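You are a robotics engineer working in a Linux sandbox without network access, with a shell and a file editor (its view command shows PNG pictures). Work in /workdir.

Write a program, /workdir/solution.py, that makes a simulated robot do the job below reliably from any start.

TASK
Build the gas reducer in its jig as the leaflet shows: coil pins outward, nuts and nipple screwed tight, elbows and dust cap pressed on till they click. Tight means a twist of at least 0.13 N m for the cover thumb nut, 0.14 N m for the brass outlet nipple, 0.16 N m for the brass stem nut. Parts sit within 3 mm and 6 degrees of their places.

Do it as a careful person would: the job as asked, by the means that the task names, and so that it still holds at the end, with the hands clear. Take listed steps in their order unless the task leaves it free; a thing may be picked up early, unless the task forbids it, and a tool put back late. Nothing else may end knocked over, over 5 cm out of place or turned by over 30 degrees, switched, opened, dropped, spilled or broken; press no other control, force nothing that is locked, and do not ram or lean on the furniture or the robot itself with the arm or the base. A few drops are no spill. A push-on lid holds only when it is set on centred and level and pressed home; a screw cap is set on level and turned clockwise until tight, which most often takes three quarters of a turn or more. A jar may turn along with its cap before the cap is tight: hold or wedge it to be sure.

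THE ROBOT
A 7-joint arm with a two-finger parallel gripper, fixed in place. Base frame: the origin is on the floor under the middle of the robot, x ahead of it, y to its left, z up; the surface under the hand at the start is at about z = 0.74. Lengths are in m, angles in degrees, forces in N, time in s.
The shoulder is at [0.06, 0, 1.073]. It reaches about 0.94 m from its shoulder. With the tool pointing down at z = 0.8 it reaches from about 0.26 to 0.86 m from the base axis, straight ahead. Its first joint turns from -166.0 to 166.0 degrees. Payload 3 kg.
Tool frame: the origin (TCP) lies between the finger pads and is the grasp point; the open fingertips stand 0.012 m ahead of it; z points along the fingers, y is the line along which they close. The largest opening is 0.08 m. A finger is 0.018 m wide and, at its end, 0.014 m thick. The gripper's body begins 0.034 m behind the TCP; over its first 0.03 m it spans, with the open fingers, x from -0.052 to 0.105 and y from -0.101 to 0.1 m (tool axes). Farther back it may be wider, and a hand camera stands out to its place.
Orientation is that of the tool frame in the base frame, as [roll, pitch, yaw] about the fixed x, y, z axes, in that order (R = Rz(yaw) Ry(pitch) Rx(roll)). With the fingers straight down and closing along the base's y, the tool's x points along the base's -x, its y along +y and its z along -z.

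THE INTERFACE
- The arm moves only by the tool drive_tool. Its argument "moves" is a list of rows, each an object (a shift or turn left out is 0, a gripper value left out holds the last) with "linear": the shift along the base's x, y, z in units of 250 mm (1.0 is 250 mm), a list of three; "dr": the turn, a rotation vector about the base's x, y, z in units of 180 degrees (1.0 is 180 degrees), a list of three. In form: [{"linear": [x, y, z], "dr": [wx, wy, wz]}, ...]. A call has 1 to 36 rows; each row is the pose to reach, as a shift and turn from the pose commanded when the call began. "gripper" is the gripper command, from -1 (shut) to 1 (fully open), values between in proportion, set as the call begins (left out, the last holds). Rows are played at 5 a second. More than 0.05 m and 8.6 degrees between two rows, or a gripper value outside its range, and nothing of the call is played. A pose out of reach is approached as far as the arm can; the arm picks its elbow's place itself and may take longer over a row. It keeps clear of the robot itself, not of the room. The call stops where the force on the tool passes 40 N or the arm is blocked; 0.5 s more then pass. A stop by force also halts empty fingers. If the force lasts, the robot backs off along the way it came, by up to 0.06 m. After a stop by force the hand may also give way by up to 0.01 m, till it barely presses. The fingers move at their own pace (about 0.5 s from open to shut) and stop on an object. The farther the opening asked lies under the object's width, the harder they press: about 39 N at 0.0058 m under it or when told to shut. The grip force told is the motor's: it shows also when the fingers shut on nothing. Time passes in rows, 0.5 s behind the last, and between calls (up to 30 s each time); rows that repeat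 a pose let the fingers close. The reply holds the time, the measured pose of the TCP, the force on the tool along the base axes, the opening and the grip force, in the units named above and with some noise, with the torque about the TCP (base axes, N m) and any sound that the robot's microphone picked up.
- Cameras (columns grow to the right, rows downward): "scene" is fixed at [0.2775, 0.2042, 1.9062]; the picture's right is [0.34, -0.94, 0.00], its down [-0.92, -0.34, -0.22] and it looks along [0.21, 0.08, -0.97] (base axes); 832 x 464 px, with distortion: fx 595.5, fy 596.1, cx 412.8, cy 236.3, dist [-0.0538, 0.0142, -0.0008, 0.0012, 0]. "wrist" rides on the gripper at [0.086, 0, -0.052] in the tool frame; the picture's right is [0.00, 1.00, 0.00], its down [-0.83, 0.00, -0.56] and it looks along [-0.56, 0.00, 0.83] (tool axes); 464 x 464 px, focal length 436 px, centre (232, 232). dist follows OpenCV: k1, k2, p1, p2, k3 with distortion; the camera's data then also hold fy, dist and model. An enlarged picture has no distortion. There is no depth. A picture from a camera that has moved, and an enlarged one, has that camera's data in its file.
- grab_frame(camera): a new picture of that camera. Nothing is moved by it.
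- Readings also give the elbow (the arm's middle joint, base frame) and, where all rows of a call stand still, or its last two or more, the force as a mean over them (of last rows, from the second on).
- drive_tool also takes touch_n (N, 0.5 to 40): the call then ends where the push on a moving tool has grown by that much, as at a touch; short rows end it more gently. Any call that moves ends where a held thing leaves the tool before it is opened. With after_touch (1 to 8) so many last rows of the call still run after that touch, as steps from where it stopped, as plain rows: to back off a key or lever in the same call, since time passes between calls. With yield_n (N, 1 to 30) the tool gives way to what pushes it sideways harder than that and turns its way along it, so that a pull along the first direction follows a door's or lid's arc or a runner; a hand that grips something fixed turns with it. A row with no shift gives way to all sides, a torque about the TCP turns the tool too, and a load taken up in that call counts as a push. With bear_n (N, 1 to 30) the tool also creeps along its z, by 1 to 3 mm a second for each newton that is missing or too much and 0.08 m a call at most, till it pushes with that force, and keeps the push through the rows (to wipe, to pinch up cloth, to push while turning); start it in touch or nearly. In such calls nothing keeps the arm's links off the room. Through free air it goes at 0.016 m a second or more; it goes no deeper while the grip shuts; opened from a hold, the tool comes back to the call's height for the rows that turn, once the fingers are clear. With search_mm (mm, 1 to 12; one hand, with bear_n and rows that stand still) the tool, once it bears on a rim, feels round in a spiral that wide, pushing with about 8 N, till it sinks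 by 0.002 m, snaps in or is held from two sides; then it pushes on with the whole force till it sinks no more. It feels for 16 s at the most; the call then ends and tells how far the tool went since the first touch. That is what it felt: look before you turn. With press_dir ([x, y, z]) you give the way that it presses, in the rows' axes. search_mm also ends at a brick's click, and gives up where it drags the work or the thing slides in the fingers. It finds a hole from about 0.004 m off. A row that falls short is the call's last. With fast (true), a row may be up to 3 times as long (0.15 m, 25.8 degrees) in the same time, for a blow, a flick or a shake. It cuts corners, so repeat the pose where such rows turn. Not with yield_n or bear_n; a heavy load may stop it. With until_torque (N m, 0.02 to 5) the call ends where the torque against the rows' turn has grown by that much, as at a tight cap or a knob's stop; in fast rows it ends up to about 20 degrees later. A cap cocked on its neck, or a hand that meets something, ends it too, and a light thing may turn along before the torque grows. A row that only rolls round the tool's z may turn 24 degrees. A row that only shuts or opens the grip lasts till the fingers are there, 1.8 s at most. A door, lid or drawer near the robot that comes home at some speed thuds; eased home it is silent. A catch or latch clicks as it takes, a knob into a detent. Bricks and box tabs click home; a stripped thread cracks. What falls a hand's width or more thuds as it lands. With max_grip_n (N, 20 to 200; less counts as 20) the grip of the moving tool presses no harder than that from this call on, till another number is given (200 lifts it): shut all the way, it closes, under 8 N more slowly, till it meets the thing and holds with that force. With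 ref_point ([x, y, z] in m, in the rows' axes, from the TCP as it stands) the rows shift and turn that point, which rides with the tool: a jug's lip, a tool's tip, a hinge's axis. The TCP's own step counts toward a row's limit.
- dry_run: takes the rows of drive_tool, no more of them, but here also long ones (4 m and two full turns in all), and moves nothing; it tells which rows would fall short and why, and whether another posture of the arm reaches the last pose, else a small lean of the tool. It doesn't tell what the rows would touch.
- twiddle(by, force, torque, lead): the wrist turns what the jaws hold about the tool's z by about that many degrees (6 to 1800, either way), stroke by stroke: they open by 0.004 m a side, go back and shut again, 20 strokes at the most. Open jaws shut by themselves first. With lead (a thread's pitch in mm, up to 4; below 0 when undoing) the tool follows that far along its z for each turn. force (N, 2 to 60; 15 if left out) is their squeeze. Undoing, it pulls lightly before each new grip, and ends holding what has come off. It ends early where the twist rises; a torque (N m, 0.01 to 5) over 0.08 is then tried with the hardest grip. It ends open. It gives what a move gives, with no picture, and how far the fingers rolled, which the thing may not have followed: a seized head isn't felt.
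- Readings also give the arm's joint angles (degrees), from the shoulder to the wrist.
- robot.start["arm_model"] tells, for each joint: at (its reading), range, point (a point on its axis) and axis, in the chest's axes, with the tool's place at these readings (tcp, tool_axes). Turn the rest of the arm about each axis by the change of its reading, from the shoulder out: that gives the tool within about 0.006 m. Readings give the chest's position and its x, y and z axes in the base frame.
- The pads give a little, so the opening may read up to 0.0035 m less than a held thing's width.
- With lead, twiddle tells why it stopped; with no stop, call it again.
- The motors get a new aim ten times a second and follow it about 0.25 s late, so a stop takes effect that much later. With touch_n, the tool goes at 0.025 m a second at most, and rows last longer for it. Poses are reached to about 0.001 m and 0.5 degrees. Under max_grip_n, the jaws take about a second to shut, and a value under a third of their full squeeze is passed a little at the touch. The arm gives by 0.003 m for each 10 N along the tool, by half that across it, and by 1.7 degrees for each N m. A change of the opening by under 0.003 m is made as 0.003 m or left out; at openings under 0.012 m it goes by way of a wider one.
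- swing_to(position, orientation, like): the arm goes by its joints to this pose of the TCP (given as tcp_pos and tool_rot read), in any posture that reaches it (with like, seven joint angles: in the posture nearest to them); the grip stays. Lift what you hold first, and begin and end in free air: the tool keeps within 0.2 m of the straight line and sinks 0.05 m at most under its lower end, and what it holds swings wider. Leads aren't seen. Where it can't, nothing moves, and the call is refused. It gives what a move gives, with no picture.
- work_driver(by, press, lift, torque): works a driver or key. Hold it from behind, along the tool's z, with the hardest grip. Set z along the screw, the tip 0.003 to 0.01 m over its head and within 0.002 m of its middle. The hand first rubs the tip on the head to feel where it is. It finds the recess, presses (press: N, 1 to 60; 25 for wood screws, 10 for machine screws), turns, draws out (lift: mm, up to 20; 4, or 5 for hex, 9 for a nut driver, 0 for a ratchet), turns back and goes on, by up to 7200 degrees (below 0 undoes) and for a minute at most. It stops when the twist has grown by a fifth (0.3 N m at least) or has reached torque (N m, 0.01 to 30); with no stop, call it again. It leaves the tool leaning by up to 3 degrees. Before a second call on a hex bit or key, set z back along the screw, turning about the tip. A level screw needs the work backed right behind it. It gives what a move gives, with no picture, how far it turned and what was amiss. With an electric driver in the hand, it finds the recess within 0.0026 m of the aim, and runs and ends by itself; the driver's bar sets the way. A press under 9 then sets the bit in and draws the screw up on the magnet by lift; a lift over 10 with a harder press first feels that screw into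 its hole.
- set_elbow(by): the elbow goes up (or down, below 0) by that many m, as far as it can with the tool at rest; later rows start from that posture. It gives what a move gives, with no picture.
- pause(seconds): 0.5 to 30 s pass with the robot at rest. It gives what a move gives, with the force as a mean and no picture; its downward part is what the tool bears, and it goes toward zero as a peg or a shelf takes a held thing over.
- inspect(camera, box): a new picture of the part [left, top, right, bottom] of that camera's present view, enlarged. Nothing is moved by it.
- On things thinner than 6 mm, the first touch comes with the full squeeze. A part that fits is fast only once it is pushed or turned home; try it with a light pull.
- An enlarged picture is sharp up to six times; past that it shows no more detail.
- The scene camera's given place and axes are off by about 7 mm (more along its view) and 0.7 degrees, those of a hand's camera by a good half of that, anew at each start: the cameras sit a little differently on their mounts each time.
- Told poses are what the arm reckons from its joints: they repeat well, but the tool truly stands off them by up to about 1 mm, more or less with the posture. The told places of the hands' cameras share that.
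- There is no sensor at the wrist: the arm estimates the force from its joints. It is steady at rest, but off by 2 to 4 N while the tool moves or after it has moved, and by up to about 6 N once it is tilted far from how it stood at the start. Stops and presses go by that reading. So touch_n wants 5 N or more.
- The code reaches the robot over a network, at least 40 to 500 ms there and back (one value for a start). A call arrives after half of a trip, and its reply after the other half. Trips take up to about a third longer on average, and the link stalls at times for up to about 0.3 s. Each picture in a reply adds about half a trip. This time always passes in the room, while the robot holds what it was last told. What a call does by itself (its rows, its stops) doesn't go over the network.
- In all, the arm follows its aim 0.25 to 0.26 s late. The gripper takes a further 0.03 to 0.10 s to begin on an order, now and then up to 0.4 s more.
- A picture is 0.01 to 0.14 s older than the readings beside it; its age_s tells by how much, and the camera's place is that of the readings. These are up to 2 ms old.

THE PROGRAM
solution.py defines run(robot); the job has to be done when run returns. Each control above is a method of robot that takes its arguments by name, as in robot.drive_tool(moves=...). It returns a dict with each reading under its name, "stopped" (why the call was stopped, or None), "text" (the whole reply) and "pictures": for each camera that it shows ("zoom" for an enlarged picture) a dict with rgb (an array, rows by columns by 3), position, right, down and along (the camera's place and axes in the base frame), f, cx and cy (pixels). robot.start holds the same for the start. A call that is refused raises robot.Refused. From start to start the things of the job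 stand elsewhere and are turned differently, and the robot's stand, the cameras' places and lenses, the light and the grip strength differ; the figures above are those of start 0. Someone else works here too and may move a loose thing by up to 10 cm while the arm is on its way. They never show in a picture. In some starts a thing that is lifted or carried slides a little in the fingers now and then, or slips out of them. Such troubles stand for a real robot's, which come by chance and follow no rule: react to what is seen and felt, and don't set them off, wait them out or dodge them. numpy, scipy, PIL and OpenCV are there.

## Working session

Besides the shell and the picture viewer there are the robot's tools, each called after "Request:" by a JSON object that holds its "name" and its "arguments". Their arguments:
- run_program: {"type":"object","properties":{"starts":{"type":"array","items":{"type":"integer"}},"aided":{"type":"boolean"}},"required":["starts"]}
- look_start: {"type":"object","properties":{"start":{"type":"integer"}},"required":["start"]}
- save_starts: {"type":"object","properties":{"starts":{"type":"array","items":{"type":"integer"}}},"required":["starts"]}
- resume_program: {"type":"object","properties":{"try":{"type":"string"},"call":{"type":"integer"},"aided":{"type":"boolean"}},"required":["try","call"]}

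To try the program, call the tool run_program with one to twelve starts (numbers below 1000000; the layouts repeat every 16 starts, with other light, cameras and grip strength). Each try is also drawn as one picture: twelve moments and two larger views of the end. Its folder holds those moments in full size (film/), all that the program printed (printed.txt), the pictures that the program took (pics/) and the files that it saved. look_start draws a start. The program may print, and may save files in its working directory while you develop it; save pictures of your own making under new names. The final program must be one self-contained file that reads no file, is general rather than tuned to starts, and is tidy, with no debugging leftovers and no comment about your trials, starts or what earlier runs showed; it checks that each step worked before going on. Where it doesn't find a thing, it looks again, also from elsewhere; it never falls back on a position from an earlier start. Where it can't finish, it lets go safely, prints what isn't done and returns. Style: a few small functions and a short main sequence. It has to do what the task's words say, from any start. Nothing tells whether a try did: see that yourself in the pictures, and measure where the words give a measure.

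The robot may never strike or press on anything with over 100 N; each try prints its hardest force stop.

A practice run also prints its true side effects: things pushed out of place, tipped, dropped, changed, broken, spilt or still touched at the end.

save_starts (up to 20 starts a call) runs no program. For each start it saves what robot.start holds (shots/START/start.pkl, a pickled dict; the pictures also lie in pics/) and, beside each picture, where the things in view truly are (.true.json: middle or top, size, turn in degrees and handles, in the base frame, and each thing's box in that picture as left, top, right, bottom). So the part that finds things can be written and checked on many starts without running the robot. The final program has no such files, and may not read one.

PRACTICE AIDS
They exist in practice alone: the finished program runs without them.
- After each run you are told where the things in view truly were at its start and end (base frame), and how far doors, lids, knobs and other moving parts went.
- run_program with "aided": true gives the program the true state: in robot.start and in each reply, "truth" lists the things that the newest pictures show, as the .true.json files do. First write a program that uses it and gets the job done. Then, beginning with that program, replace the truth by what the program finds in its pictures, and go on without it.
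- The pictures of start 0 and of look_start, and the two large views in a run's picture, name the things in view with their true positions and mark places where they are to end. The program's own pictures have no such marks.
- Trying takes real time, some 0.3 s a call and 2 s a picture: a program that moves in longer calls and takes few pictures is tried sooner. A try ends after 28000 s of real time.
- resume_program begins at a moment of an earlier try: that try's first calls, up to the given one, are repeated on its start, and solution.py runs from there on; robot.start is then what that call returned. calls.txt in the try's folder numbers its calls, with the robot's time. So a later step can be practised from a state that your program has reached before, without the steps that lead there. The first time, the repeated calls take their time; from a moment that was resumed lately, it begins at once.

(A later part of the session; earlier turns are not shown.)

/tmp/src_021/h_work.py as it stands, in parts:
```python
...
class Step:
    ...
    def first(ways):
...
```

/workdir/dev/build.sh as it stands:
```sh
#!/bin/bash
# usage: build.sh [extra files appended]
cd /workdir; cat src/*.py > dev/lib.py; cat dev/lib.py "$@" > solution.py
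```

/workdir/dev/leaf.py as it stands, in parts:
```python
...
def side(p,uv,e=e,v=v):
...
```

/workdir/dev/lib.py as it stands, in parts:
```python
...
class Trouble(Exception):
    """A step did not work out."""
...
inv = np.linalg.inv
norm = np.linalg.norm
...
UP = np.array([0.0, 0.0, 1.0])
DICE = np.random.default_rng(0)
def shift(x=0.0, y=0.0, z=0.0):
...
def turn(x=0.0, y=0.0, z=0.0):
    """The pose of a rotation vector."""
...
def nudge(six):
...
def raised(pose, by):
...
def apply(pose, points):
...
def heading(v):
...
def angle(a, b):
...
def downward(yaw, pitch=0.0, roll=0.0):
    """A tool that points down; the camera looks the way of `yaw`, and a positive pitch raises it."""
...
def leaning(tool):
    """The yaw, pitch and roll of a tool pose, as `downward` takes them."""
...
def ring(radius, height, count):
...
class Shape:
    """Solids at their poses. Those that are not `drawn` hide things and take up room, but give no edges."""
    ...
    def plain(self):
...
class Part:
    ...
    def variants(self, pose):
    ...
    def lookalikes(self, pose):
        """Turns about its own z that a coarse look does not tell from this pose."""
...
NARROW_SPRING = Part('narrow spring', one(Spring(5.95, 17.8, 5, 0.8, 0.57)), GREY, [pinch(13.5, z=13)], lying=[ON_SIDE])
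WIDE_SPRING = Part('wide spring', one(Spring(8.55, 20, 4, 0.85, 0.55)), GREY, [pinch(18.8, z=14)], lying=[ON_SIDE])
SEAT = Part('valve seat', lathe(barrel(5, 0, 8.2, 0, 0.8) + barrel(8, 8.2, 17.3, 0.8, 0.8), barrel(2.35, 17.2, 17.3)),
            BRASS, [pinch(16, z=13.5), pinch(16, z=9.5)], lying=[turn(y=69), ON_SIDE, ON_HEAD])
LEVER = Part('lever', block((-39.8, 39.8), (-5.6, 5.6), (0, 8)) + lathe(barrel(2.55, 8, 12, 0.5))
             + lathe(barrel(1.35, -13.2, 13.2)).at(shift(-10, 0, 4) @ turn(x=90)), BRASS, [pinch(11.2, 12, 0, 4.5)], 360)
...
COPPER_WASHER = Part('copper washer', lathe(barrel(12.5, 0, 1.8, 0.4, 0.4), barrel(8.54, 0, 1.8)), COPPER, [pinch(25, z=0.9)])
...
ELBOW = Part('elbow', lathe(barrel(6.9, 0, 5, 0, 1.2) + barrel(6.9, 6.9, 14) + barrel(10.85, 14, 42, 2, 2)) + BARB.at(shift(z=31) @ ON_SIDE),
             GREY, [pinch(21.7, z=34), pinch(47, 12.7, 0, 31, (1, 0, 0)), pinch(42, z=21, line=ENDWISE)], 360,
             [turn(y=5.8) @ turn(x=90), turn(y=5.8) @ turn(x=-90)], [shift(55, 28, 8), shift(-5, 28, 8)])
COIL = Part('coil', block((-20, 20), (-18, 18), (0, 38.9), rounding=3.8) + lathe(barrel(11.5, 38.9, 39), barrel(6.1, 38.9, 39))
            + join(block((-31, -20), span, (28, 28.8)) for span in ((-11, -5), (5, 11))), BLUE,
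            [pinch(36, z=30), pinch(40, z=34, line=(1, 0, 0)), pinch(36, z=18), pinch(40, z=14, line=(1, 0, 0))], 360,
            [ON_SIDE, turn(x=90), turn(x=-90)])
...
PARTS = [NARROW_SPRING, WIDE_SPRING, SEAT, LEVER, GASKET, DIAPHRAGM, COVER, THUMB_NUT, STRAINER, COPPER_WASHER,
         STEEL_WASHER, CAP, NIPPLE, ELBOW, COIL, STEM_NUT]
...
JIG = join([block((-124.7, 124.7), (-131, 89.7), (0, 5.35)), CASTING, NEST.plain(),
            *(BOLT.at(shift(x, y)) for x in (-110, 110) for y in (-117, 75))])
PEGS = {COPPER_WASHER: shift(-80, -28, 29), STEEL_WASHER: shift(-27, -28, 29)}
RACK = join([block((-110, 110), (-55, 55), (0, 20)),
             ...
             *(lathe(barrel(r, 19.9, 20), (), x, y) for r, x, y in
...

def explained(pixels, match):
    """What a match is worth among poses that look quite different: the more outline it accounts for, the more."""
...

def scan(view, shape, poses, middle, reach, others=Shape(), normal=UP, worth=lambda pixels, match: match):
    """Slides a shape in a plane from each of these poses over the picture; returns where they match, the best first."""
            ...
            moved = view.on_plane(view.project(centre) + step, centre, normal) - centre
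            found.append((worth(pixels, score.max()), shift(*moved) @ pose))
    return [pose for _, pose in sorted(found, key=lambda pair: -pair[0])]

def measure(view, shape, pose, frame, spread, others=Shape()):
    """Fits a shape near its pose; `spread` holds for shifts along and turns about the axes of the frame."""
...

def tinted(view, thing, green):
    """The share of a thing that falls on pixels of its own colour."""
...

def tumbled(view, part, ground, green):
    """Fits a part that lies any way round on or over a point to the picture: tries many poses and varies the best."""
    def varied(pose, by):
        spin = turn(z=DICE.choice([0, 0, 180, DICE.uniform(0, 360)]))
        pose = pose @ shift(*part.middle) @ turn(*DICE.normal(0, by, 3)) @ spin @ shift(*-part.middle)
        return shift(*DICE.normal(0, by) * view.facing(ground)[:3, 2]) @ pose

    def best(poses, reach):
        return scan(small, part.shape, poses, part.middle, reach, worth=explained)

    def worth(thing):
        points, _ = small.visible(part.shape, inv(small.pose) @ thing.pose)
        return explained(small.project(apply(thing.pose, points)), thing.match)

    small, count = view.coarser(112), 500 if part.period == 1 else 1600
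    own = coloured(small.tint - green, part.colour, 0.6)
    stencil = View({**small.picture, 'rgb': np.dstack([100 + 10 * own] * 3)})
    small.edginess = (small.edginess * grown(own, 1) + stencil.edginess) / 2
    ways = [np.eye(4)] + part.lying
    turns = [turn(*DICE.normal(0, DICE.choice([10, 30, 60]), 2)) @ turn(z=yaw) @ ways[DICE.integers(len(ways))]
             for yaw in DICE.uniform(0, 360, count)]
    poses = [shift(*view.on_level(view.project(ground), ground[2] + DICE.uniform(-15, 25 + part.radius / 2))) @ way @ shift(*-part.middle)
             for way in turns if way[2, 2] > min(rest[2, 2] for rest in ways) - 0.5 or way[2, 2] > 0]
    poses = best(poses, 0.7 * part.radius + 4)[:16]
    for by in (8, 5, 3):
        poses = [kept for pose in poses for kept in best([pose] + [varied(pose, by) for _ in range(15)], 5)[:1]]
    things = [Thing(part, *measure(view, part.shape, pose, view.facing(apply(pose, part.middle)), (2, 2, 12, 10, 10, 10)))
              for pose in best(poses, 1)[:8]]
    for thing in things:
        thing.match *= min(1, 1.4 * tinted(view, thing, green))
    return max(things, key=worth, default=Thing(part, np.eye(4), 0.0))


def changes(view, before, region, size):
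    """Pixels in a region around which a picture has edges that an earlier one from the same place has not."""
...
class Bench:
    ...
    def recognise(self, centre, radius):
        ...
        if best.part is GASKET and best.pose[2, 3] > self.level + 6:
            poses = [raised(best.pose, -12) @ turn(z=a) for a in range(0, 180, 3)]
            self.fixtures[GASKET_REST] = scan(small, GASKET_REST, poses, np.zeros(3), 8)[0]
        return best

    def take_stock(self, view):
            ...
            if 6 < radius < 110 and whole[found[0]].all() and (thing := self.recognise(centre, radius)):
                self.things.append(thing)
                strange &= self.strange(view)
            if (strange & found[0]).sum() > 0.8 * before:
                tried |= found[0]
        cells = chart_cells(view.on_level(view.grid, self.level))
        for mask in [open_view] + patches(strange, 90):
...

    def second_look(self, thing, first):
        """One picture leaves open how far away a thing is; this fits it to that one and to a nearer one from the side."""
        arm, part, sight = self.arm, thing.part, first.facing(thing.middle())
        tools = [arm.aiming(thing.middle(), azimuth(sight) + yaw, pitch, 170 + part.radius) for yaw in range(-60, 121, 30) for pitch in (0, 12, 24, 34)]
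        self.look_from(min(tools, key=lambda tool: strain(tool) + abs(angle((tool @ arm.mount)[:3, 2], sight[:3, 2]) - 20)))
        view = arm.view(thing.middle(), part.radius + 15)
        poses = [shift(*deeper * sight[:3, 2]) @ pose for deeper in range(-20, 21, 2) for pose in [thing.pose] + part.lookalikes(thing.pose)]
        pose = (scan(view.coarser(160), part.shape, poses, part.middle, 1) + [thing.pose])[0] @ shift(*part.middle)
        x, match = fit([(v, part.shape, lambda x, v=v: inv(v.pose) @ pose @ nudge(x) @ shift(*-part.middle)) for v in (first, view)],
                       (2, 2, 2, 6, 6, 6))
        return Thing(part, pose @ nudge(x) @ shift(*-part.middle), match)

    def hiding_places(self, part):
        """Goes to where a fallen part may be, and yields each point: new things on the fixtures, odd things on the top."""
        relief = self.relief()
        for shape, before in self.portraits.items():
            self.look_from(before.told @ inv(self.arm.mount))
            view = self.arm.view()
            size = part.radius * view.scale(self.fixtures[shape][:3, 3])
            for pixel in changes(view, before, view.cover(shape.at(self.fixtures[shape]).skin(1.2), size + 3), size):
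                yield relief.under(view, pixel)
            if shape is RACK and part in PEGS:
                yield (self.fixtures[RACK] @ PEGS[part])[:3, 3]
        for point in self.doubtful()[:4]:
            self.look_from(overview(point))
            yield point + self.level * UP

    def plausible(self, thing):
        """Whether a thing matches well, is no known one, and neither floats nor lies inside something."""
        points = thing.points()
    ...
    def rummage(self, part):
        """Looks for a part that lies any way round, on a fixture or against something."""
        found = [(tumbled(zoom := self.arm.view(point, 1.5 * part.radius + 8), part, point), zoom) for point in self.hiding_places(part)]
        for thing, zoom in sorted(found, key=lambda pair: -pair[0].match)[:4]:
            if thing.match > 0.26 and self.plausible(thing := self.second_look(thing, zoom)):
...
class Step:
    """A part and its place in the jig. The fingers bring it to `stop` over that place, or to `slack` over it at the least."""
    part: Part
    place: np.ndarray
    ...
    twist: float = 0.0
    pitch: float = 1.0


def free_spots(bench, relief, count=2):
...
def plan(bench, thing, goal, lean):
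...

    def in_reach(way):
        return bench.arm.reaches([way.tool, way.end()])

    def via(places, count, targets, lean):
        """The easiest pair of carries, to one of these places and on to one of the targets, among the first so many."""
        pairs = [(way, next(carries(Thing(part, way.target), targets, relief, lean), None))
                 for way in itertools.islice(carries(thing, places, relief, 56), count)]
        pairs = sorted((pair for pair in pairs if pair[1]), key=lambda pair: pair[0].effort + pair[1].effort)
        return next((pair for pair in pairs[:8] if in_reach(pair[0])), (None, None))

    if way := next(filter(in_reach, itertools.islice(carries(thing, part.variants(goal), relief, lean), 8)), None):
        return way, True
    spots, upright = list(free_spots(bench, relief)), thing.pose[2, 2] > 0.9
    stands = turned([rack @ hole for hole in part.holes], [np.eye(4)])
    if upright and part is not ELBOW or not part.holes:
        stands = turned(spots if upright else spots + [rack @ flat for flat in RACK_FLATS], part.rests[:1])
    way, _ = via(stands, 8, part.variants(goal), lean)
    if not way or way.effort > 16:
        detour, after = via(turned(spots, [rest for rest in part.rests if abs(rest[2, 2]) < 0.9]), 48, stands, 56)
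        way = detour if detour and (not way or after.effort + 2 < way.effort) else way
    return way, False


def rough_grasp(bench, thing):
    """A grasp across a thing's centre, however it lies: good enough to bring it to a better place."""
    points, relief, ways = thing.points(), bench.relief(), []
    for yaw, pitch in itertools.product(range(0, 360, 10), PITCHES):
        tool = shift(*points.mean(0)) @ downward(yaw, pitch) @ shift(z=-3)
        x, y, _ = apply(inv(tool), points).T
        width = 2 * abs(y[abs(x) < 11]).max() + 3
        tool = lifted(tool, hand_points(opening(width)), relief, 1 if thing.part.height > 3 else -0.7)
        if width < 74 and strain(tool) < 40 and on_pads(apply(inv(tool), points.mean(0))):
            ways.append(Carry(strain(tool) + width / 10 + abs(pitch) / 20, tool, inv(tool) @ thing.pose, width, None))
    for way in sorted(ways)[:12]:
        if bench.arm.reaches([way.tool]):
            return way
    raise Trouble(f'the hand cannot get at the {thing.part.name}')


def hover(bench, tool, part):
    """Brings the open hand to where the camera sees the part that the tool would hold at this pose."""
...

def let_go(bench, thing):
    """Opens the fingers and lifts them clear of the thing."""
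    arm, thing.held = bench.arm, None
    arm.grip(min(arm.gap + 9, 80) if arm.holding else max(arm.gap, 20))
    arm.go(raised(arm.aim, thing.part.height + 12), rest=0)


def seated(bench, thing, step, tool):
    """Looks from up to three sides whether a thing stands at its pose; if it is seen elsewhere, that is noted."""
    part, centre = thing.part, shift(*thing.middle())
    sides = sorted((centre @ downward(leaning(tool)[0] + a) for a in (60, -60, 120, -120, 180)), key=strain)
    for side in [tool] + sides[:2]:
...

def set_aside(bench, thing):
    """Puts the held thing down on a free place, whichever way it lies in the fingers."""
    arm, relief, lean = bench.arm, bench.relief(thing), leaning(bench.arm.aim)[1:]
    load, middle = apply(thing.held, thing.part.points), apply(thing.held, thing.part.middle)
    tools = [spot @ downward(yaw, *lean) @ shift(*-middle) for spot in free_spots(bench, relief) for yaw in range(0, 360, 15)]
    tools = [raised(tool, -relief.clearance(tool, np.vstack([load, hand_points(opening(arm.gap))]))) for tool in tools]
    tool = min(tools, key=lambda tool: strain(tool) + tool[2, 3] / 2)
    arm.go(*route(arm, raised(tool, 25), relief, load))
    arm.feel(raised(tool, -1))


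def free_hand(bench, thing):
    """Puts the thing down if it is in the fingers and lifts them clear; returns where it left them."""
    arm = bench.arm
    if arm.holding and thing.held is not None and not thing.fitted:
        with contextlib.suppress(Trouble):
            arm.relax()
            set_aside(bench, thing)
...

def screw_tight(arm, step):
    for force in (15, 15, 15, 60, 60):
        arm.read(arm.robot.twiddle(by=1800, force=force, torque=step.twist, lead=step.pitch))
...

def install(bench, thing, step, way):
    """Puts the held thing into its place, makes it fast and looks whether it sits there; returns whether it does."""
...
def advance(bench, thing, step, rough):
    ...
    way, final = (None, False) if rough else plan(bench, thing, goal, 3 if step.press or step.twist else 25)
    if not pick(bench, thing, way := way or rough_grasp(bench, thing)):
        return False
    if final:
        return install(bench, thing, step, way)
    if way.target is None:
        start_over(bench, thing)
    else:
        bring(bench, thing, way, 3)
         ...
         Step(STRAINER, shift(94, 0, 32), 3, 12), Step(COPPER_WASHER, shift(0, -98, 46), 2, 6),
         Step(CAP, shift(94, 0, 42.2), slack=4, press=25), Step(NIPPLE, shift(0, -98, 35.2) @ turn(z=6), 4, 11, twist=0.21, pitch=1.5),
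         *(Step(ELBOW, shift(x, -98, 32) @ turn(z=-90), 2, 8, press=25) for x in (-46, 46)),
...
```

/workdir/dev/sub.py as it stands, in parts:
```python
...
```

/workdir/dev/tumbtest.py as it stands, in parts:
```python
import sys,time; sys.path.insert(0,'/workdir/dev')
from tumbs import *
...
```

View /tmp/s.png

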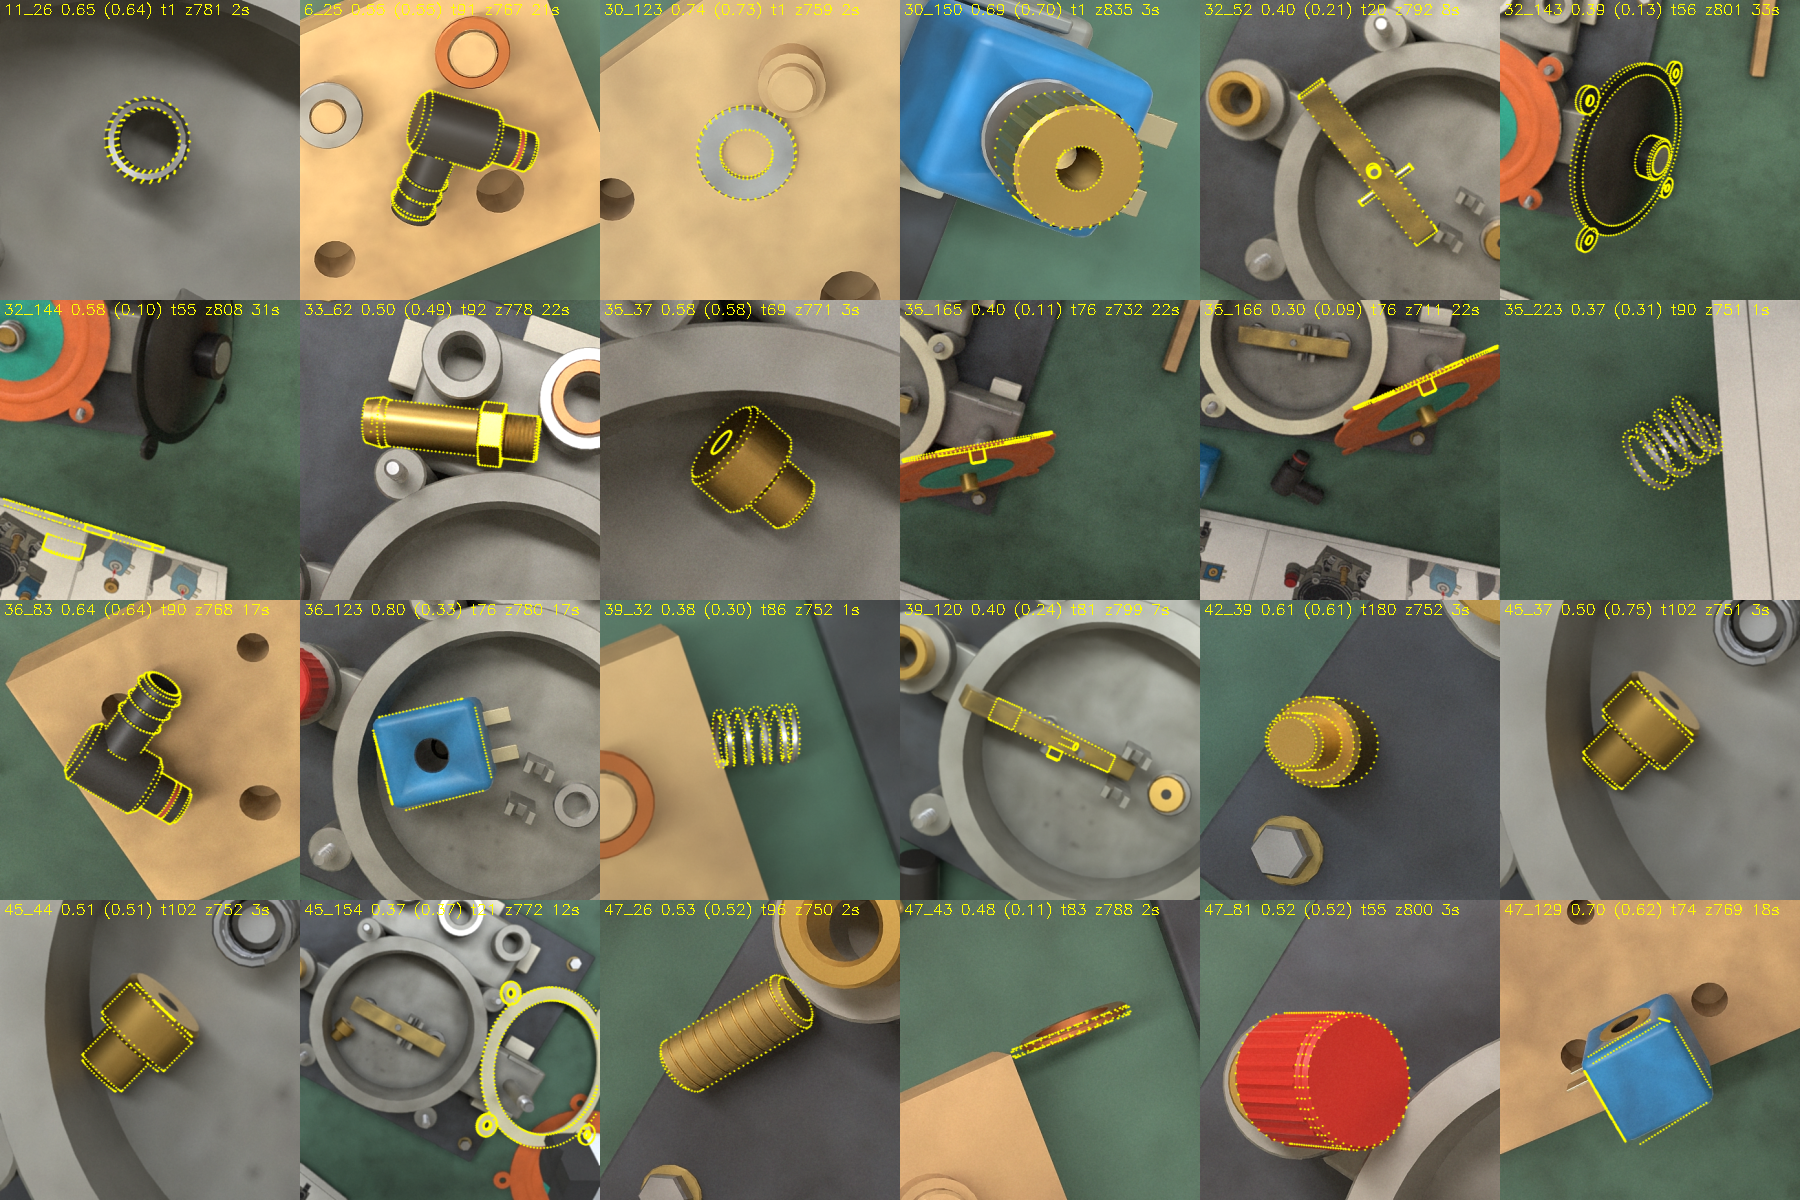

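```bash
cd /workdir && cat > /tmp/e5.py <<'E'
import sys; sys.path.insert(0,'/workdir/dev')
from sub import *
between('d','def explained(','def scan(','')
sub('d',"worth(pixels, score.max())","worth(pixels + step, score.max())")
between('g','def tinted(','def changes(','''def tumbled(view, part, ground, green):
    """Fits a part that lies any way round on or over a point to the picture: tries many poses and varies the best."""
    def worth(pixels, match):
        """A match counts for more the more pixels of the part's colour lie within its outline."""
        hull = cv2.fillConvexPoly(np.zeros(own.shape, np.uint8), cv2.convexHull(np.int32(np.round(pixels))), 1)
        return match ** 1.5 * (hull & own).sum()

    def best(poses, reach):
        return scan(small, part.shape, poses, part.middle, reach, worth=worth)

    def varied(pose, by):
        spin = turn(z=DICE.choice([0, 0, 180, DICE.uniform(0, 360)]))
        pose = pose @ shift(*part.middle) @ turn(*DICE.normal(0, by, 3)) @ spin @ shift(*-part.middle)
        return shift(*DICE.normal(0, by) * view.facing(ground)[:3, 2]) @ pose

    small, ways = view.coarser(112), [np.eye(4)] + part.lying
    own = coloured(small.tint - green, part.colour, 0.6)
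    stencil = View({**small.picture, 'rgb': np.dstack([100 + 10 * own] * 3)})
    small.edginess = (small.edginess * grown(own, 1) + stencil.edginess) / 2
    turns = [turn(*DICE.normal(0, DICE.choice([10, 30, 60]), 2)) @ turn(z=yaw) @ ways[DICE.integers(len(ways))]
             for yaw in DICE.uniform(0, 360, 1500)]
    turns = [way for way in turns if way[2, 2] > min(0, min(rest[2, 2] for rest in ways) - 0.5)]
    middles = [view.on_level(view.project(ground), ground[2] + z) for z in DICE.uniform(-15, 25 + part.radius / 2, len(turns))]
    poses = best([shift(*middle) @ way @ shift(*-part.middle) for middle, way in zip(middles, turns)], 0.7 * part.radius + 4)[:16]
    for by in (8, 5, 3):
        poses = [kept for pose in poses for kept in best([pose] + [varied(pose, by) for _ in range(15)], 5)[:1]]
    things = [Thing(part, *measure(view, part.shape, pose, view.facing(apply(pose, part.middle)), (2, 2, 12, 10, 10, 10)))
              for pose in best(poses, 1)[:8]]
    things = [thing for thing in things if own[small.cover(thing.points())].sum() > 0.4 * small.cover(thing.points()).sum()]
    return max(things, key=lambda thing: worth(small.project(thing.points()), thing.match), default=Thing(part, np.eye(4), 0.0))


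''')
E
python3 /tmp/e5.py && bash dev/build.sh >/dev/null; export OMP_NUM_THREADS=1 OPENBLAS_NUM_THREADS=1; time python3 dev/tumbtest.py "6_25 36_83 32_143 32_144 32_52 39_120 35_165 35_166 45_154 36_123 47_129 33_62 11_26 35_37 35_223 39_32 47_43 45_37 30_123 30_150 47_26 45_44 47_81 42_39"
```

```text
real	2m41.679s
user	5m1.004s
sys	0m0.477s
```

View /tmp/s.png

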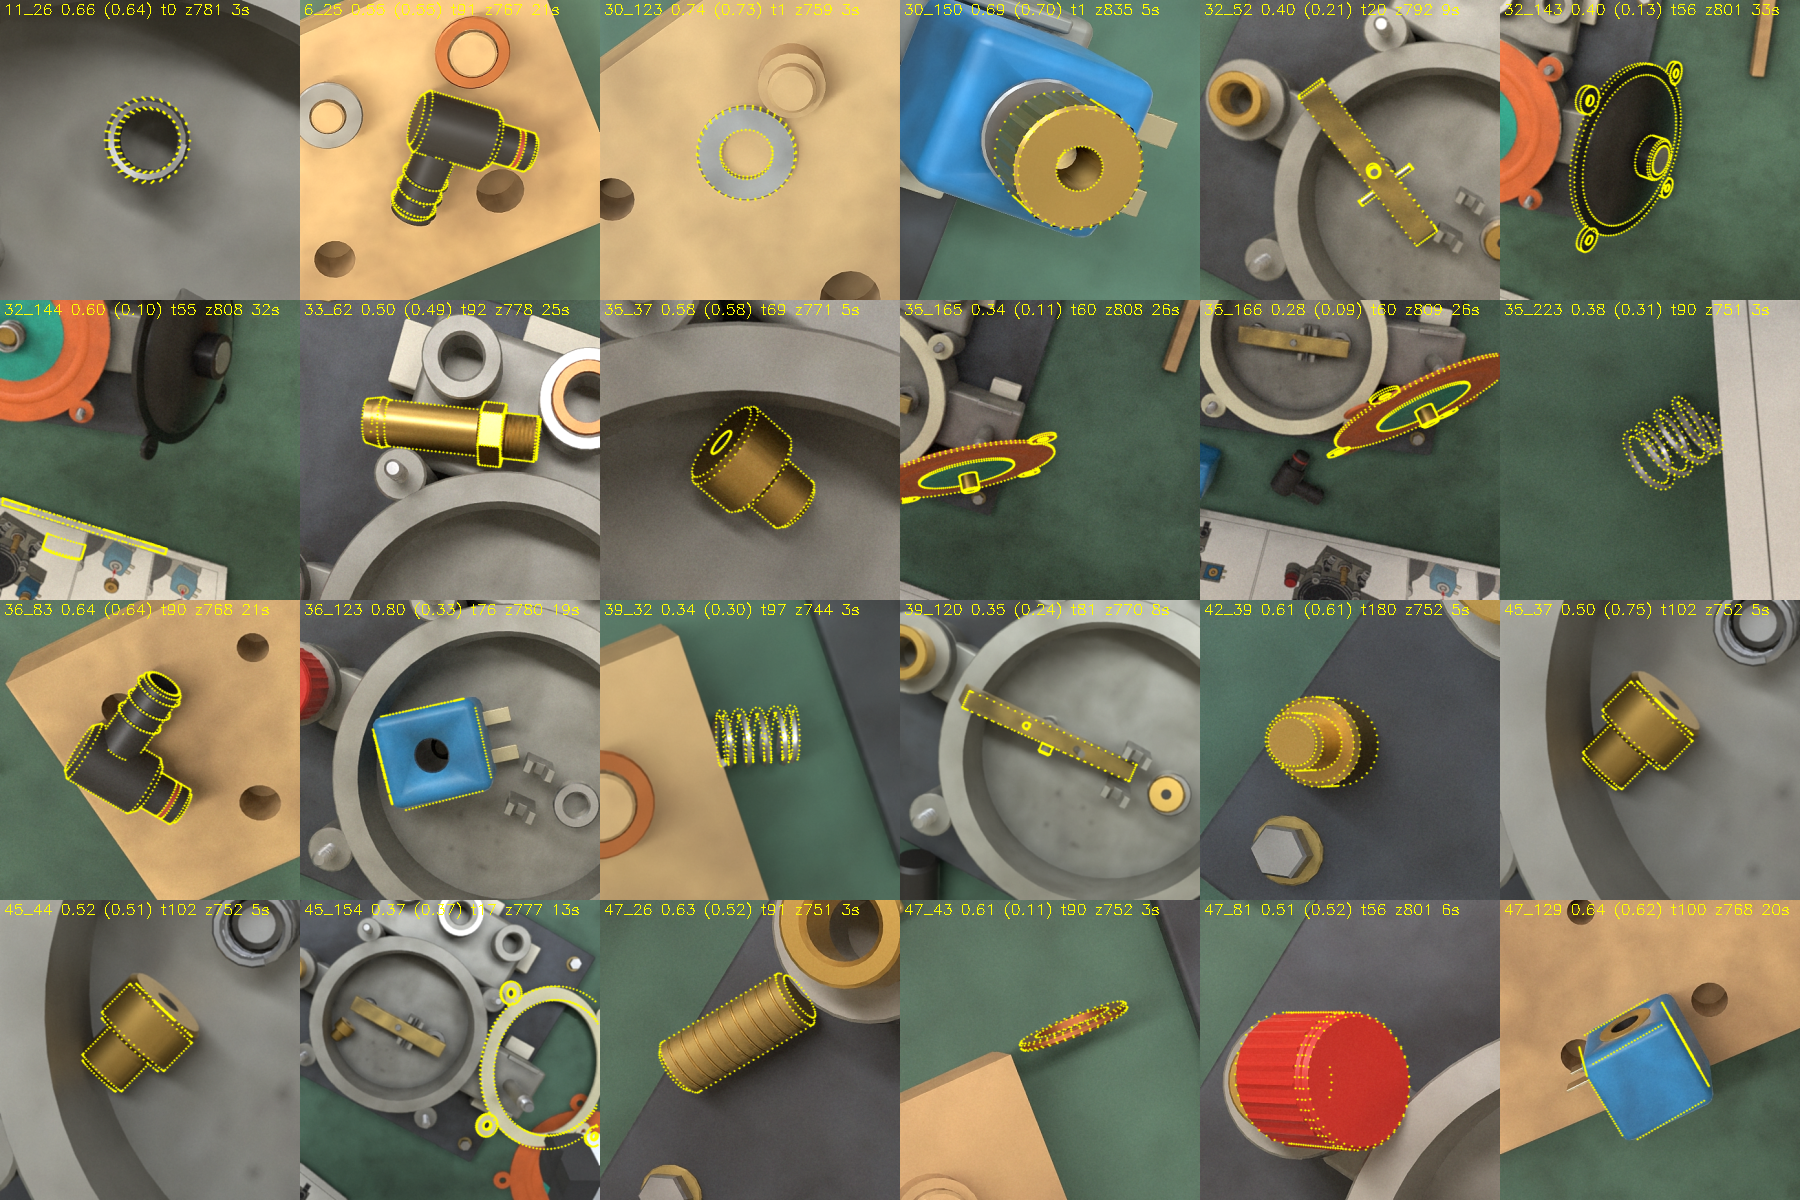

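```bash
cd /workdir && cat > /tmp/e6.py <<'E'
import sys; sys.path.insert(0,'/workdir/dev')
from sub import *
between('d','def scan(','def measure(','''def scan(view, shape, poses, middle, reach, others=Shape(), normal=UP, worth=None):
    """Slides a shape in a plane from each of these poses over the picture; returns where they match, the best first.

    Poses that look quite different are ranked by `worth`, a function of their outline's pixels and its match.
    """
    found = []
    for pose in poses:
        seen, centre = inv(view.pose) @ pose, apply(pose, middle)
        points, tangents = view.visible(shape + others.plain().at(inv(pose)), seen)
        if len(points) > 20:
            pixels, normals = view.outline(apply(seen, points), tangents @ seen[:3, :3].T)
            once = np.unique(np.round(pixels) @ (1, 1000), return_index=True)[1] if worth else slice(None)
            span = int(reach * view.scale(centre)) + 1
            score = slide(view.edginess, np.round(heading(normals[once].T) / 22.5).astype(int) % 8, pixels[once], span)
            step = np.array(np.unravel_index(score.argmax(), score.shape))[::-1] - span
            moved = view.on_plane(view.project(centre) + step, centre, normal) - centre
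            found.append((worth(pixels + step, score.max()) if worth else score.max(), shift(*moved) @ pose))
    return [pose for _, pose in sorted(found, key=lambda pair: -pair[0])]


''')
sub('g','def changes(','''def in_depth(thing, own, other):
    """One picture leaves open how far away a thing is; this fits it to that one and to another from the side."""
    part, sight = thing.part, own.facing(thing.middle())[:3, 2]
    poses = [shift(*deeper * sight) @ pose for deeper in range(-30, 31, 2) for pose in [thing.pose] + part.lookalikes(thing.pose)]
    centre = (scan(other.coarser(160), part.shape, poses, part.middle, 1) + [thing.pose])[0] @ shift(*part.middle)
    x, match = fit([(v, part.shape, lambda x, v=v: inv(v.pose) @ centre @ nudge(x) @ shift(*-part.middle)) for v in (own, other)],
                   (2, 2, 2, 6, 6, 6))
    return Thing(part, centre @ nudge(x) @ shift(*-part.middle), match)


def changes(''')
between('g','    def second_look(','    def plausible(','''    def second_look(self, thing, first):
        """Fits a thing to the picture in which it was found and to a nearer one from the side."""
        arm, part, sight = self.arm, thing.part, first.facing(thing.middle())
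        tools = [arm.aiming(thing.middle(), azimuth(sight) + yaw, pitch, 170 + part.radius)
                 for yaw in range(-60, 121, 30) for pitch in (0, 12, 24, 34)]
        self.look_from(min(tools, key=lambda tool: strain(tool) + abs(angle((tool @ arm.mount)[:3, 2], sight[:3, 2]) - 20)))
        second = arm.view(thing.middle(), part.radius + 15)
        anew = tumbled(second, part, thing.middle() - 12 * UP, self.green)
        return max(in_depth(thing, first, second), in_depth(anew, second, first), key=lambda thing: thing.match)

    def hiding_places(self, part):
        """Goes to where a fallen part may be, and yields each point: new things on old ones, odd things on the top."""
        relief = self.relief()
        hosts = {shape: shape.at(pose) for shape, pose in self.fixtures.items()}
        hosts |= {thing: thing.shape() for thing in self.things if not thing.fitted}
        for host, before in self.portraits.items():
            if host in hosts:
                self.look_from(before.told @ inv(self.arm.mount))
                view, skin = self.arm.view(), hosts[host].skin(1.2)
                size = part.radius * view.scale(skin.mean(0))
                for pixel in changes(view, before, view.cover(skin, size + 3), size):
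                    yield relief.under(view, pixel)
                if host is RACK and part in PEGS:
                    yield (self.fixtures[RACK] @ PEGS[part])[:3, 3]
        for point in self.doubtful()[:4]:
            self.look_from(overview(point))
            yield point + self.level * UP

''')
sub('g',"""        found = [(tumbled(zoom := self.arm.view(point, 1.5 * part.radius + 8), part, point), zoom) for point in self.hiding_places(part)]
""","""        found = [(tumbled(zoom := self.arm.view(point, 1.5 * part.radius + 8), part, point, self.green), zoom)
                 for point in self.hiding_places(part)]
""")
sub('g',"""                self.things.append(thing)
                strange &= self.strange(view)
""","""                self.things.append(thing)
                strange &= self.strange(view)
                if thing.part.radius > 60:
                    self.portraits[thing] = view
""")
sub('g',"""            poses = [raised(best.pose, -12) @ turn(z=a) for a in range(0, 180, 3)]
            self.fixtures[GASKET_REST] = scan(small, GASKET_REST, poses, np.zeros(3), 8)[0]
""","""            poses = [shift(*best.pose[:2, 3], self.level) @ turn(z=a) for a in range(0, 180, 3)]
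            reach = 60 if GASKET_REST in self.fixtures else 8
            self.fixtures[GASKET_REST] = scan(small, GASKET_REST, poses, np.zeros(3), reach)[0]
""")
# ---- work
sub('h','''    """A part and its place in the jig. The fingers bring it to `stop` over that place, or to `slack` over it at the least."""
''','''    """A part and its place in the jig. The fingers bring it to `stop` over that place, or to `slack` at the least.

    Then it is pressed with a force, or screwed down to a twist; `flats` is where the tool grips its hexagon.
    """
''')
sub('h',"    pitch: float = 1.0\n","    pitch: float = 1.0\n    flats: float = 0.0\n")
sub('h',"twist=0.21, pitch=1.5)","twist=0.21, pitch=1.5, flats=29.5)")
between('h','    def in_reach(way):','def hover(','''    def in_reach(way):
        return bench.arm.reaches([way.tool, way.end()])

    def via(places, count, targets, lean):
        """The easiest pair of carries, to one of these places and on to one of the targets, among the first so many."""
        pairs = [(way, next(carries(Thing(part, way.target), targets, relief, lean), None))
                 for way in itertools.islice(carries(thing, places, relief, 56), count)]
        pairs = sorted((pair for pair in pairs if pair[1]), key=lambda pair: pair[0].effort + pair[1].effort)
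        return next((pair for pair in pairs[:8] if in_reach(pair[0])), (None, None))

    if way := next(filter(in_reach, itertools.islice(carries(thing, part.variants(goal), relief, lean), 8)), None):
        return way, True
    spots, upright = list(free_spots(bench, relief)), thing.pose[2, 2] > 0.9
    stands = turned([rack @ hole for hole in part.holes], [np.eye(4)])
    if upright and part is not ELBOW or not part.holes:
        stands = turned(spots if upright else spots + [rack @ flat for flat in RACK_FLATS], part.rests[:1])
    way, _ = via(stands, 8, part.variants(goal), lean)
    if not way or way.effort > 16:
        sides = turned(spots, [rest for rest in part.rests if abs(rest[2, 2]) < 0.9])
        detour, after = via([side for side in sides if norm(side - thing.pose) > 5], 48, stands, 56)
        easiest = next(carries(thing, stands, relief, 56)).effort if way else np.inf
        way = detour if detour and after.effort + 2 < easiest else way
    return way, False


def squeezed(tool, points, reach=11.0, tip=14.0):
    """Those of these points, in the tool's axes, that lie between the pads or within such reach of their middle."""
    points = apply(inv(tool), points)
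    return points[(abs(points[:, 0]) < reach) & (abs(points[:, 1]) < 55) & (points[:, 2] < tip)]


def rough_grasp(bench, thing):
    """Any grasp that holds a thing, however it lies: good enough to bring it to a better place."""
    points, relief, ways = apply(thing.pose, thing.part.shape.skin(1.2 + thing.part.radius // 50)), bench.relief(), []
    for anchor, yaw, (pitch, roll, aside) in zip(DICE.choice(points, 9000), DICE.uniform(0, 360, 9000), DICE.normal(size=(9000, 3))):
        tool = shift(*anchor) @ downward(yaw, 25 * pitch, 4 * roll ** 3) @ shift(4 * aside, 0, -3)
        across = np.append(squeezed(tool, points)[:, 1], 0)
        if (width := np.ptp(across)) > 70 or (effort := strain(tool)) > 20:
            continue
        tool = tool @ shift(y=across.min() + width / 2)
        tool = lifted(tool, hand_points(opening(width)), relief, 1 if thing.part.height > 3 else -0.7)
        inner = squeezed(tool, points, 7, 11)
        if len(inner) and (held := np.ptp(inner[:, 1])) > 5 and (slant := np.ptp(squeezed(tool, points)[:, 1]) - held) < 3:
            depth = max(inner[side * inner[:, 1] > (side * inner[:, 1]).max() - 0.7, 2].min() for side in (-1, 1))
            effort += slant + max(depth - 4, 0) / 2 + norm(tool[:2, 3] - points.mean(0)[:2]) / 8 + abs(pitch) + abs(roll) ** 3 / 2
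            ways.append(Carry(effort, tool, inv(tool) @ thing.pose, width, None))
    for way in sorted(ways)[:12]:
        if bench.arm.reaches([way.tool]):
            return way
    raise Trouble(f'the hand cannot get at the {thing.part.name}')


''')
between('h','def let_go(','def seated(','''def let_go(bench, thing):
    """Opens the fingers and lifts them clear of the thing; leaning ones may be under some of it and open wider."""
    arm, gap = bench.arm, bench.arm.gap + 9
    if arm.holding and thing.held is not None and thing.part.radius < 40 and arm.pose[2, 2] > -0.85:
        gap = max(gap, 2 * abs(apply(thing.held, thing.part.points)[:, 1]).max() + 4)
    thing.held = None
    arm.grip(min(gap, 80) if arm.holding else max(arm.gap, 20))
    arm.go(raised(arm.aim, thing.part.height + 12), rest=0)


''')
between('h','def set_aside(','def free_hand(','''def set_aside(bench, thing):
    """Puts the held thing down on a free place, as near to one of its rests as the hand can bring it."""
    def cost(tool):
        tilt = angle((tool @ thing.held)[:3, 2], UP)
        fall = apply(tool, load)[:, 2].min() - bench.level
        return strain(tool) + fall / 2 + tilt / 30 + min(abs(tilt - angle(rest[:3, 2], UP)) for rest in thing.part.rests) / 4

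    arm, relief = bench.arm, bench.relief(thing)
    load, middle = apply(thing.held, thing.part.shape.skin(2.2)), apply(thing.held, thing.part.middle)
    tools = [spot @ downward(*way) @ shift(*-middle) for spot in free_spots(bench, relief)
             for way in itertools.product(range(0, 360, 30), PITCHES, (0, -12, 12, -25, 25))]
    tool = min((raised(tool, -relief.clearance(tool, np.vstack([load, hand_points(opening(arm.gap))]))) for tool in tools), key=cost)
    arm.go(*route(arm, raised(tool, 25), relief, load))
    arm.feel(raised(tool, -1))


''')
between('h','def screw_tight(','def install(','''def spin_down(arm, step):
    """Spins the part down its thread; returns whether its twist was felt at the wrist."""
    for force in (15, 15, 15, 60):
        arm.read(arm.robot.twiddle(by=1800, force=force, torque=step.twist, lead=step.pitch))
        if 'torque asked for' in arm.stopped:
            return True
    return False


def tighten(bench, step):
    """A last slow stroke with the hardest grip, on the flats if the part has any, till it holds or the pads slide."""
    arm, jig = bench.arm, bench.fixtures[JIG]
    tool = min((shift(*arm.aim[:3, 3]) @ downward(heading(jig[:3, 0]) + a) for a in (90, -90)), key=strain)
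    arm.go(tool, gap=max(arm.gap, 28))
    if step.flats:
        arm.feel(raised(tool, (jig @ step.place)[2, 3] + step.flats - tool[2, 3]))
    arm.grip(0)
    arm.drive([arm.aim @ turn(z=a) for a in np.arange(1.5, 25, 1.5)], until_torque=0.35)


''')
sub('h',"""        screw_tight(arm, step)
""","""        if not spin_down(arm, step):
            print(f'The fingers slide on the {thing.part.name} before its twist is felt; it is as tight as they can make it.')
        tighten(bench, step)
""")
E
python3 /tmp/e6.py && bash dev/build.sh && python3 dev/names.py; cat > dev/rough.py <<'E'
import sys,time; sys.path.insert(0,'/workdir/dev')
from tools import *
C=[(35,169,SEAT,(414,379,772)),(35,729,WIDE_SPRING,(695,453,749)),(39,95,NARROW_SPRING,(643,-149,745)),(45,150,SEAT,(542,416,772)),(40,230,COPPER_WASHER,(564,232,747)),(33,582,COIL,(312,179,753)),(39,422,LEVER,(729,53,745))]
import re
for s,name in ((33,'nipple'),(45,'gasket')):
    l=[l for l in open(f'runs/022_start{s}/log.txt') if 'plan '+name in l and 'NO WAY' in l][0]; print(l.strip())
    C.append((s,int(re.search(r'# (\d+)',l).group(1)),next(p for p in PARTS if p.name==name),[float(x) for x in re.search(r'at \[(.*?)\]',l).group(1).split()]))
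for s,n,part,at in C:
    b=load_bench(st(f'runs/022_start{s}',n)); t=min(b.loose(part),key=lambda t:norm(t.middle()-at)); t0=time.time()
    try:
        w=rough_grasp(b,t); print(s,part.name,'e %.1f w %.1f'%(w.effort,w.width),leaning(w.tool).round(),'mid in tool',apply(w.held,part.middle).round(1),'%.0fs'%(time.time()-t0))
    except Trouble as e: print(s,e,'in jig',apply(inv(b.fixtures[JIG]),t.middle()).round(),'%.0fs'%(time.time()-t0))
E
OMP_NUM_THREADS=1 python3 dev/rough.py
```

```text
undefined set()
attrs set()
unused ['run', '__add__', '__post_init__']
lines 1612 long 10
== plan nipple False t 525.5 # 271 at [471. 200. 780.] tilt 93 NO WAY
== plan gasket False t 1111.6 # 455 at [383. 496. 770.] tilt 23 NO WAY
35 the hand cannot get at the valve seat in jig [ 24. -39.  32.] 5s
35 the hand cannot get at the wide spring in jig [171. 212.  10.] 4s
39 narrow spring e 0.8 w 17.5 [88. -5. -0.] mid in tool [ 1.7 -0.2  7.9] 5s
45 the hand cannot get at the valve seat in jig [39. 28. 32.] 4s
40 the hand cannot get at the copper washer in jig [ 85. -38.   8.] 4s
33 coil e 0.7 w 52.9 [-32.  -1.   1.] mid in tool [ 1.8 -0.3 28.4] 6s
39 lever e 3.7 w 24.7 [54. -2.  0.] mid in tool [-7.6  4.5  8.4] 4s
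33 nipple e 6.0 w 17.9 [133.   3.   1.] mid in tool [-30.6   5.4   5.7] 5s
45 gasket e 8.5 w 12.5 [159.  -1.   0.] mid in tool [ -3.2 -61.5   1.2] 4s
```

```bash
cd /workdir && cat > /tmp/e7.py <<'E'
import sys; sys.path.insert(0,'/workdir/dev')
from sub import *
sub('g',"""                self.things.append(thing)
                return

    def doubtful""","""                self.things.append(thing)
                self.look_from(overview(thing.middle()))
                return self.take_stock(self.arm.view())

    def doubtful""")
sub('h',"""    for way in sorted(ways)[:12]:
        if bench.arm.reaches([way.tool]):
            return way
    raise Trouble(f'the hand cannot get at the {thing.part.name}')
""","""    return next((way for way in sorted(ways)[:12] if bench.arm.reaches([way.tool])), None)


def slide_out(bench, thing):
    \"\"\"Sets the shut fingertips on a thing that they cannot get round, and draws it into the open.\"\"\"
    def crowding(step):
        around = thing.middle() + step + np.vstack([ring(radius, 0, 24) for radius in (10, 18, 26, 34, 42)])
        return np.clip(relief.heights[relief.cells(around)] - points[:, 2].min(), 0, 30).mean()

    arm, points, hand, relief, ways = bench.arm, thing.points(), hand_points(0), bench.relief(thing), []
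    here, top = relief.plus(points), points[points[:, 2] > points[:, 2].max() - 2]
    blocked = min(relief.clearance(np.eye(4), points[::5]), 0) - 3
    steps = [step for length in (12, 25, 40) for step in ring(length, 0, 16)
             if all(relief.clearance(shift(*k * step), points[::5]) > blocked for k in (0.25, 0.5, 0.75, 1))]
    for step in sorted(steps, key=crowding)[:4]:
        for anchor, yaw, (pitch, x, y) in zip(DICE.choice(top, 600), DICE.uniform(0, 360, 600), DICE.normal(size=(600, 3))):
            tool = lifted(shift(*anchor) @ downward(yaw, 18 * pitch) @ shift(4 * x, 5 * y, -8), hand, here, 0)
            spare = min(relief.clearance(shift(*k * step) @ tool, hand) for k in (0, 0.3, 0.6, 1))
            if spare > 1 and here.clearance(tool, fingers(0).skin(3)) < 0.2 and strain(tool) < 20:
                ways.append((crowding(step) + strain(tool) + norm([pitch, x, y]) - min(spare, 4), tool, step))
    if not ways:
        raise Trouble(f'the hand cannot get at the {thing.part.name}')
    _, tool, step = min(ways, key=lambda way: way[0])
    bench.look_from(raised(tool, 40))
    arm.go(raised(tool, 10), gap=0)
    arm.feel(raised(tool, -4))
    arm.drive(arm.path([shift(*step) @ arm.aim], 2), bear_n=5, press_dir=[0, 0, -1])
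    arm.go(raised(arm.aim, 40))
""")
sub('h',"""    if not pick(bench, thing, way := way or rough_grasp(bench, thing)):
        return False
    if final:
        return install(bench, thing, step, way)
    if way.target is None:
        start_over(bench, thing)
""","""    if not (way := way or rough_grasp(bench, thing)):
        slide_out(bench, thing)
    elif not pick(bench, thing, way):
        return False
    if final:
        return install(bench, thing, step, way)
    if not way or way.target is None:
        start_over(bench, thing)
""")
E
python3 /tmp/e7.py && bash dev/build.sh && python3 - <<'E'
s=open('/workdir/dev/rough.py').read()
s=s[:s.index('    try:')]+'''    b.clutter[:]=False if s==35 else b.clutter
    w=rough_grasp(b,t)
    if w: print(s,part.name,'e %.1f w %.1f'%(w.effort,w.width),leaning(w.tool).round(),'mid in tool',apply(w.held,part.middle).round(1),'%.0fs'%(time.time()-t0)); continue
    J=inv(b.fixtures[JIG]); a=b.arm; b.look_from=lambda t:0; a.go=lambda *x,**k:0
    def feel(g): a.aim=g; print('   feel',apply(J,g[:3,3]).round(1),leaning(g).round())
    a.feel=feel; a.drive=lambda p,**k:print('   to',apply(J,p[-1][:3,3]).round(1))
    print(s,part.name,'in jig',apply(J,t.middle()).round())
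    try: slide_out(b,t); print('   %.0fs'%(time.time()-t0))
    except Trouble as e: print(s,e)
'''
open('/workdir/dev/rough.py','w').write(s)
E
OMP_NUM_THREADS=1 python3 dev/rough.py
```

```text
== plan nipple False t 525.5 # 271 at [471. 200. 780.] tilt 93 NO WAY
== plan gasket False t 1111.6 # 455 at [383. 496. 770.] tilt 23 NO WAY
35 valve seat in jig [ 24. -39.  32.]
   feel [ 26.3 -35.4  51.5] [78. -4.  0.]
   to [  8.6 -17.8  51.5]
   6s
35 wide spring e 27.1 w 23.7 [-39.  28.   7.] mid in tool [ 6.9 -0.7 15.1] 4s
39 narrow spring e 2.2 w 17.0 [86. -6.  0.] mid in tool [ 4.  -0.2  7.4] 4s
45 valve seat in jig [39. 28. 32.]
   feel [28.1 29.4 49.1] [-11.   2.   0.]
   to [ 5.  19.7 49.1]
   6s
40 copper washer in jig [ 85. -38.   8.]
   feel [ 84.4 -45.2  19.3] [-78.  16.   0.]
   to [112.6 -73.6  19.2]
   6s
33 coil e 0.7 w 53.1 [60.  0. -1.] mid in tool [-5.6  0.3 28.6] 6s
39 lever e 4.4 w 53.6 [22.  1.  0.] mid in tool [ 10.  -10.3   7.9] 4s
33 nipple e 5.6 w 62.3 [58.  3.  3.] mid in tool [-3.6 -0.6 18.3] 6s
45 gasket e 8.7 w 12.7 [172.   2.   0.] mid in tool [ -2.9 -61.6   4.8] 4s
```

```bash
cd /workdir && cat > /tmp/e8.py <<'E'
import sys; sys.path.insert(0,'/workdir/dev')
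from sub import *
sub('h',"points[points[:, 2] > points[:, 2].max() - 2]","points[points[:, 2] > points[:, 2].max() - 1]")
sub('h',"""        for anchor, yaw, (pitch, x, y) in zip(DICE.choice(top, 600), DICE.uniform(0, 360, 600), DICE.normal(size=(600, 3))):
            tool = lifted(shift(*anchor) @ downward(yaw, 18 * pitch) @ shift(4 * x, 5 * y, -8), hand, here, 0)
""","""        for anchor, (yaw, pitch, x, y) in zip(DICE.choice(top, 800), DICE.uniform(-1, 1, (800, 4))):
            tool = lifted(shift(*anchor) @ downward(180 * yaw, 35 * pitch) @ shift(6 * x, 11 * y, -8), hand, here, 0)
""")
sub('h',"norm([pitch, x, y]) - min(spare, 4)","3 * norm([pitch, x, y]) - min(spare, 4)")
sub('h',"""            effort += slant + max(depth - 4, 0) / 2 + norm(tool[:2, 3] - points.mean(0)[:2]) / 8 + abs(pitch) + abs(roll) ** 3 / 2
            ways.append(Carry(effort, tool, inv(tool) @ thing.pose, width, None))
""","""            doubt = slant + max(depth - 4, 0) / 2 + norm(tool[:2, 3] - points.mean(0)[:2]) / 10 + width / 25 + abs(roll) ** 3 / 2
            if doubt < 11:
                ways.append(Carry(effort + doubt + abs(pitch), tool, inv(tool) @ thing.pose, width, None))
""")
E
python3 /tmp/e8.py && bash dev/build.sh; OMP_NUM_THREADS=1 python3 dev/rough.py; cat > /tmp/d3.py <<'E'
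import sys; sys.path.insert(0,'/workdir/dev')
from tools import *
b=load_bench(st('runs/022_start35',729)); t=b.loose(WIDE_SPRING)[0]
P=apply(inv(b.fixtures[LEAFLET]),t.points()); print(P.min(0),P.max(0))
ims=[]
for s in (35,22,24,30,32,33,36,39):
    d=pickle.load(open(f'runs/022_start{s}/survey.pkl','rb')); b=load_bench(d['state']); L=b.fixtures[LEAFLET]
    vs=[View(p,b.arm.correction) for p in d['views']]; v=min(vs,key=lambda v:norm(v.project(L[:3,3])-v.centre))
    ims.append(overlay(v,LEAFLET,inv(v.pose)@L))
sheet(ims,'/tmp/s.png',4,400)
E
python3 /tmp/d3.py
```

```text
== plan nipple False t 525.5 # 271 at [471. 200. 780.] tilt 93 NO WAY
== plan gasket False t 1111.6 # 455 at [383. 496. 770.] tilt 23 NO WAY
35 valve seat in jig [ 24. -39.  32.]
   feel [ 23.9 -29.7  50.7] [-2.  8.  0.]
   to [14.3 -6.6 50.8]
   8s
35 wide spring e 9.3 w 24.4 [-44.  19.  14.] mid in tool [ 2.7 -1.  14.4] 4s
39 narrow spring e 1.9 w 17.7 [90.  3.  0.] mid in tool [ 1.9 -0.3  7.5] 5s
45 valve seat in jig [39. 28. 32.]
   feel [28.8 28.7 49.4] [175.  16.   0.]
   to [ 5.7 19.  49.4]
   8s
40 copper washer in jig [ 85. -38.   8.]
   feel [ 83.  -41.3  20.9] [107. -31.  -0.]
   to [119.9 -56.7  20.9]
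   7s
33 coil e 2.2 w 36.0 [11. 16. -0.] mid in tool [-11.1   0.   25.8] 6s
39 lever e 6.1 w 26.0 [50.  3. -0.] mid in tool [-7.3  4.3  7.8] 4s
33 nipple e 5.8 w 18.3 [123.   1.   0.] mid in tool [-32.1  10.2   3.7] 5s
45 gasket e 7.5 w 12.4 [175.   1.  -1.] mid in tool [ 0.6 61.8  1.1] 4s
[210.01  36.16   0.16] [236.19  60.61  18.99]
```

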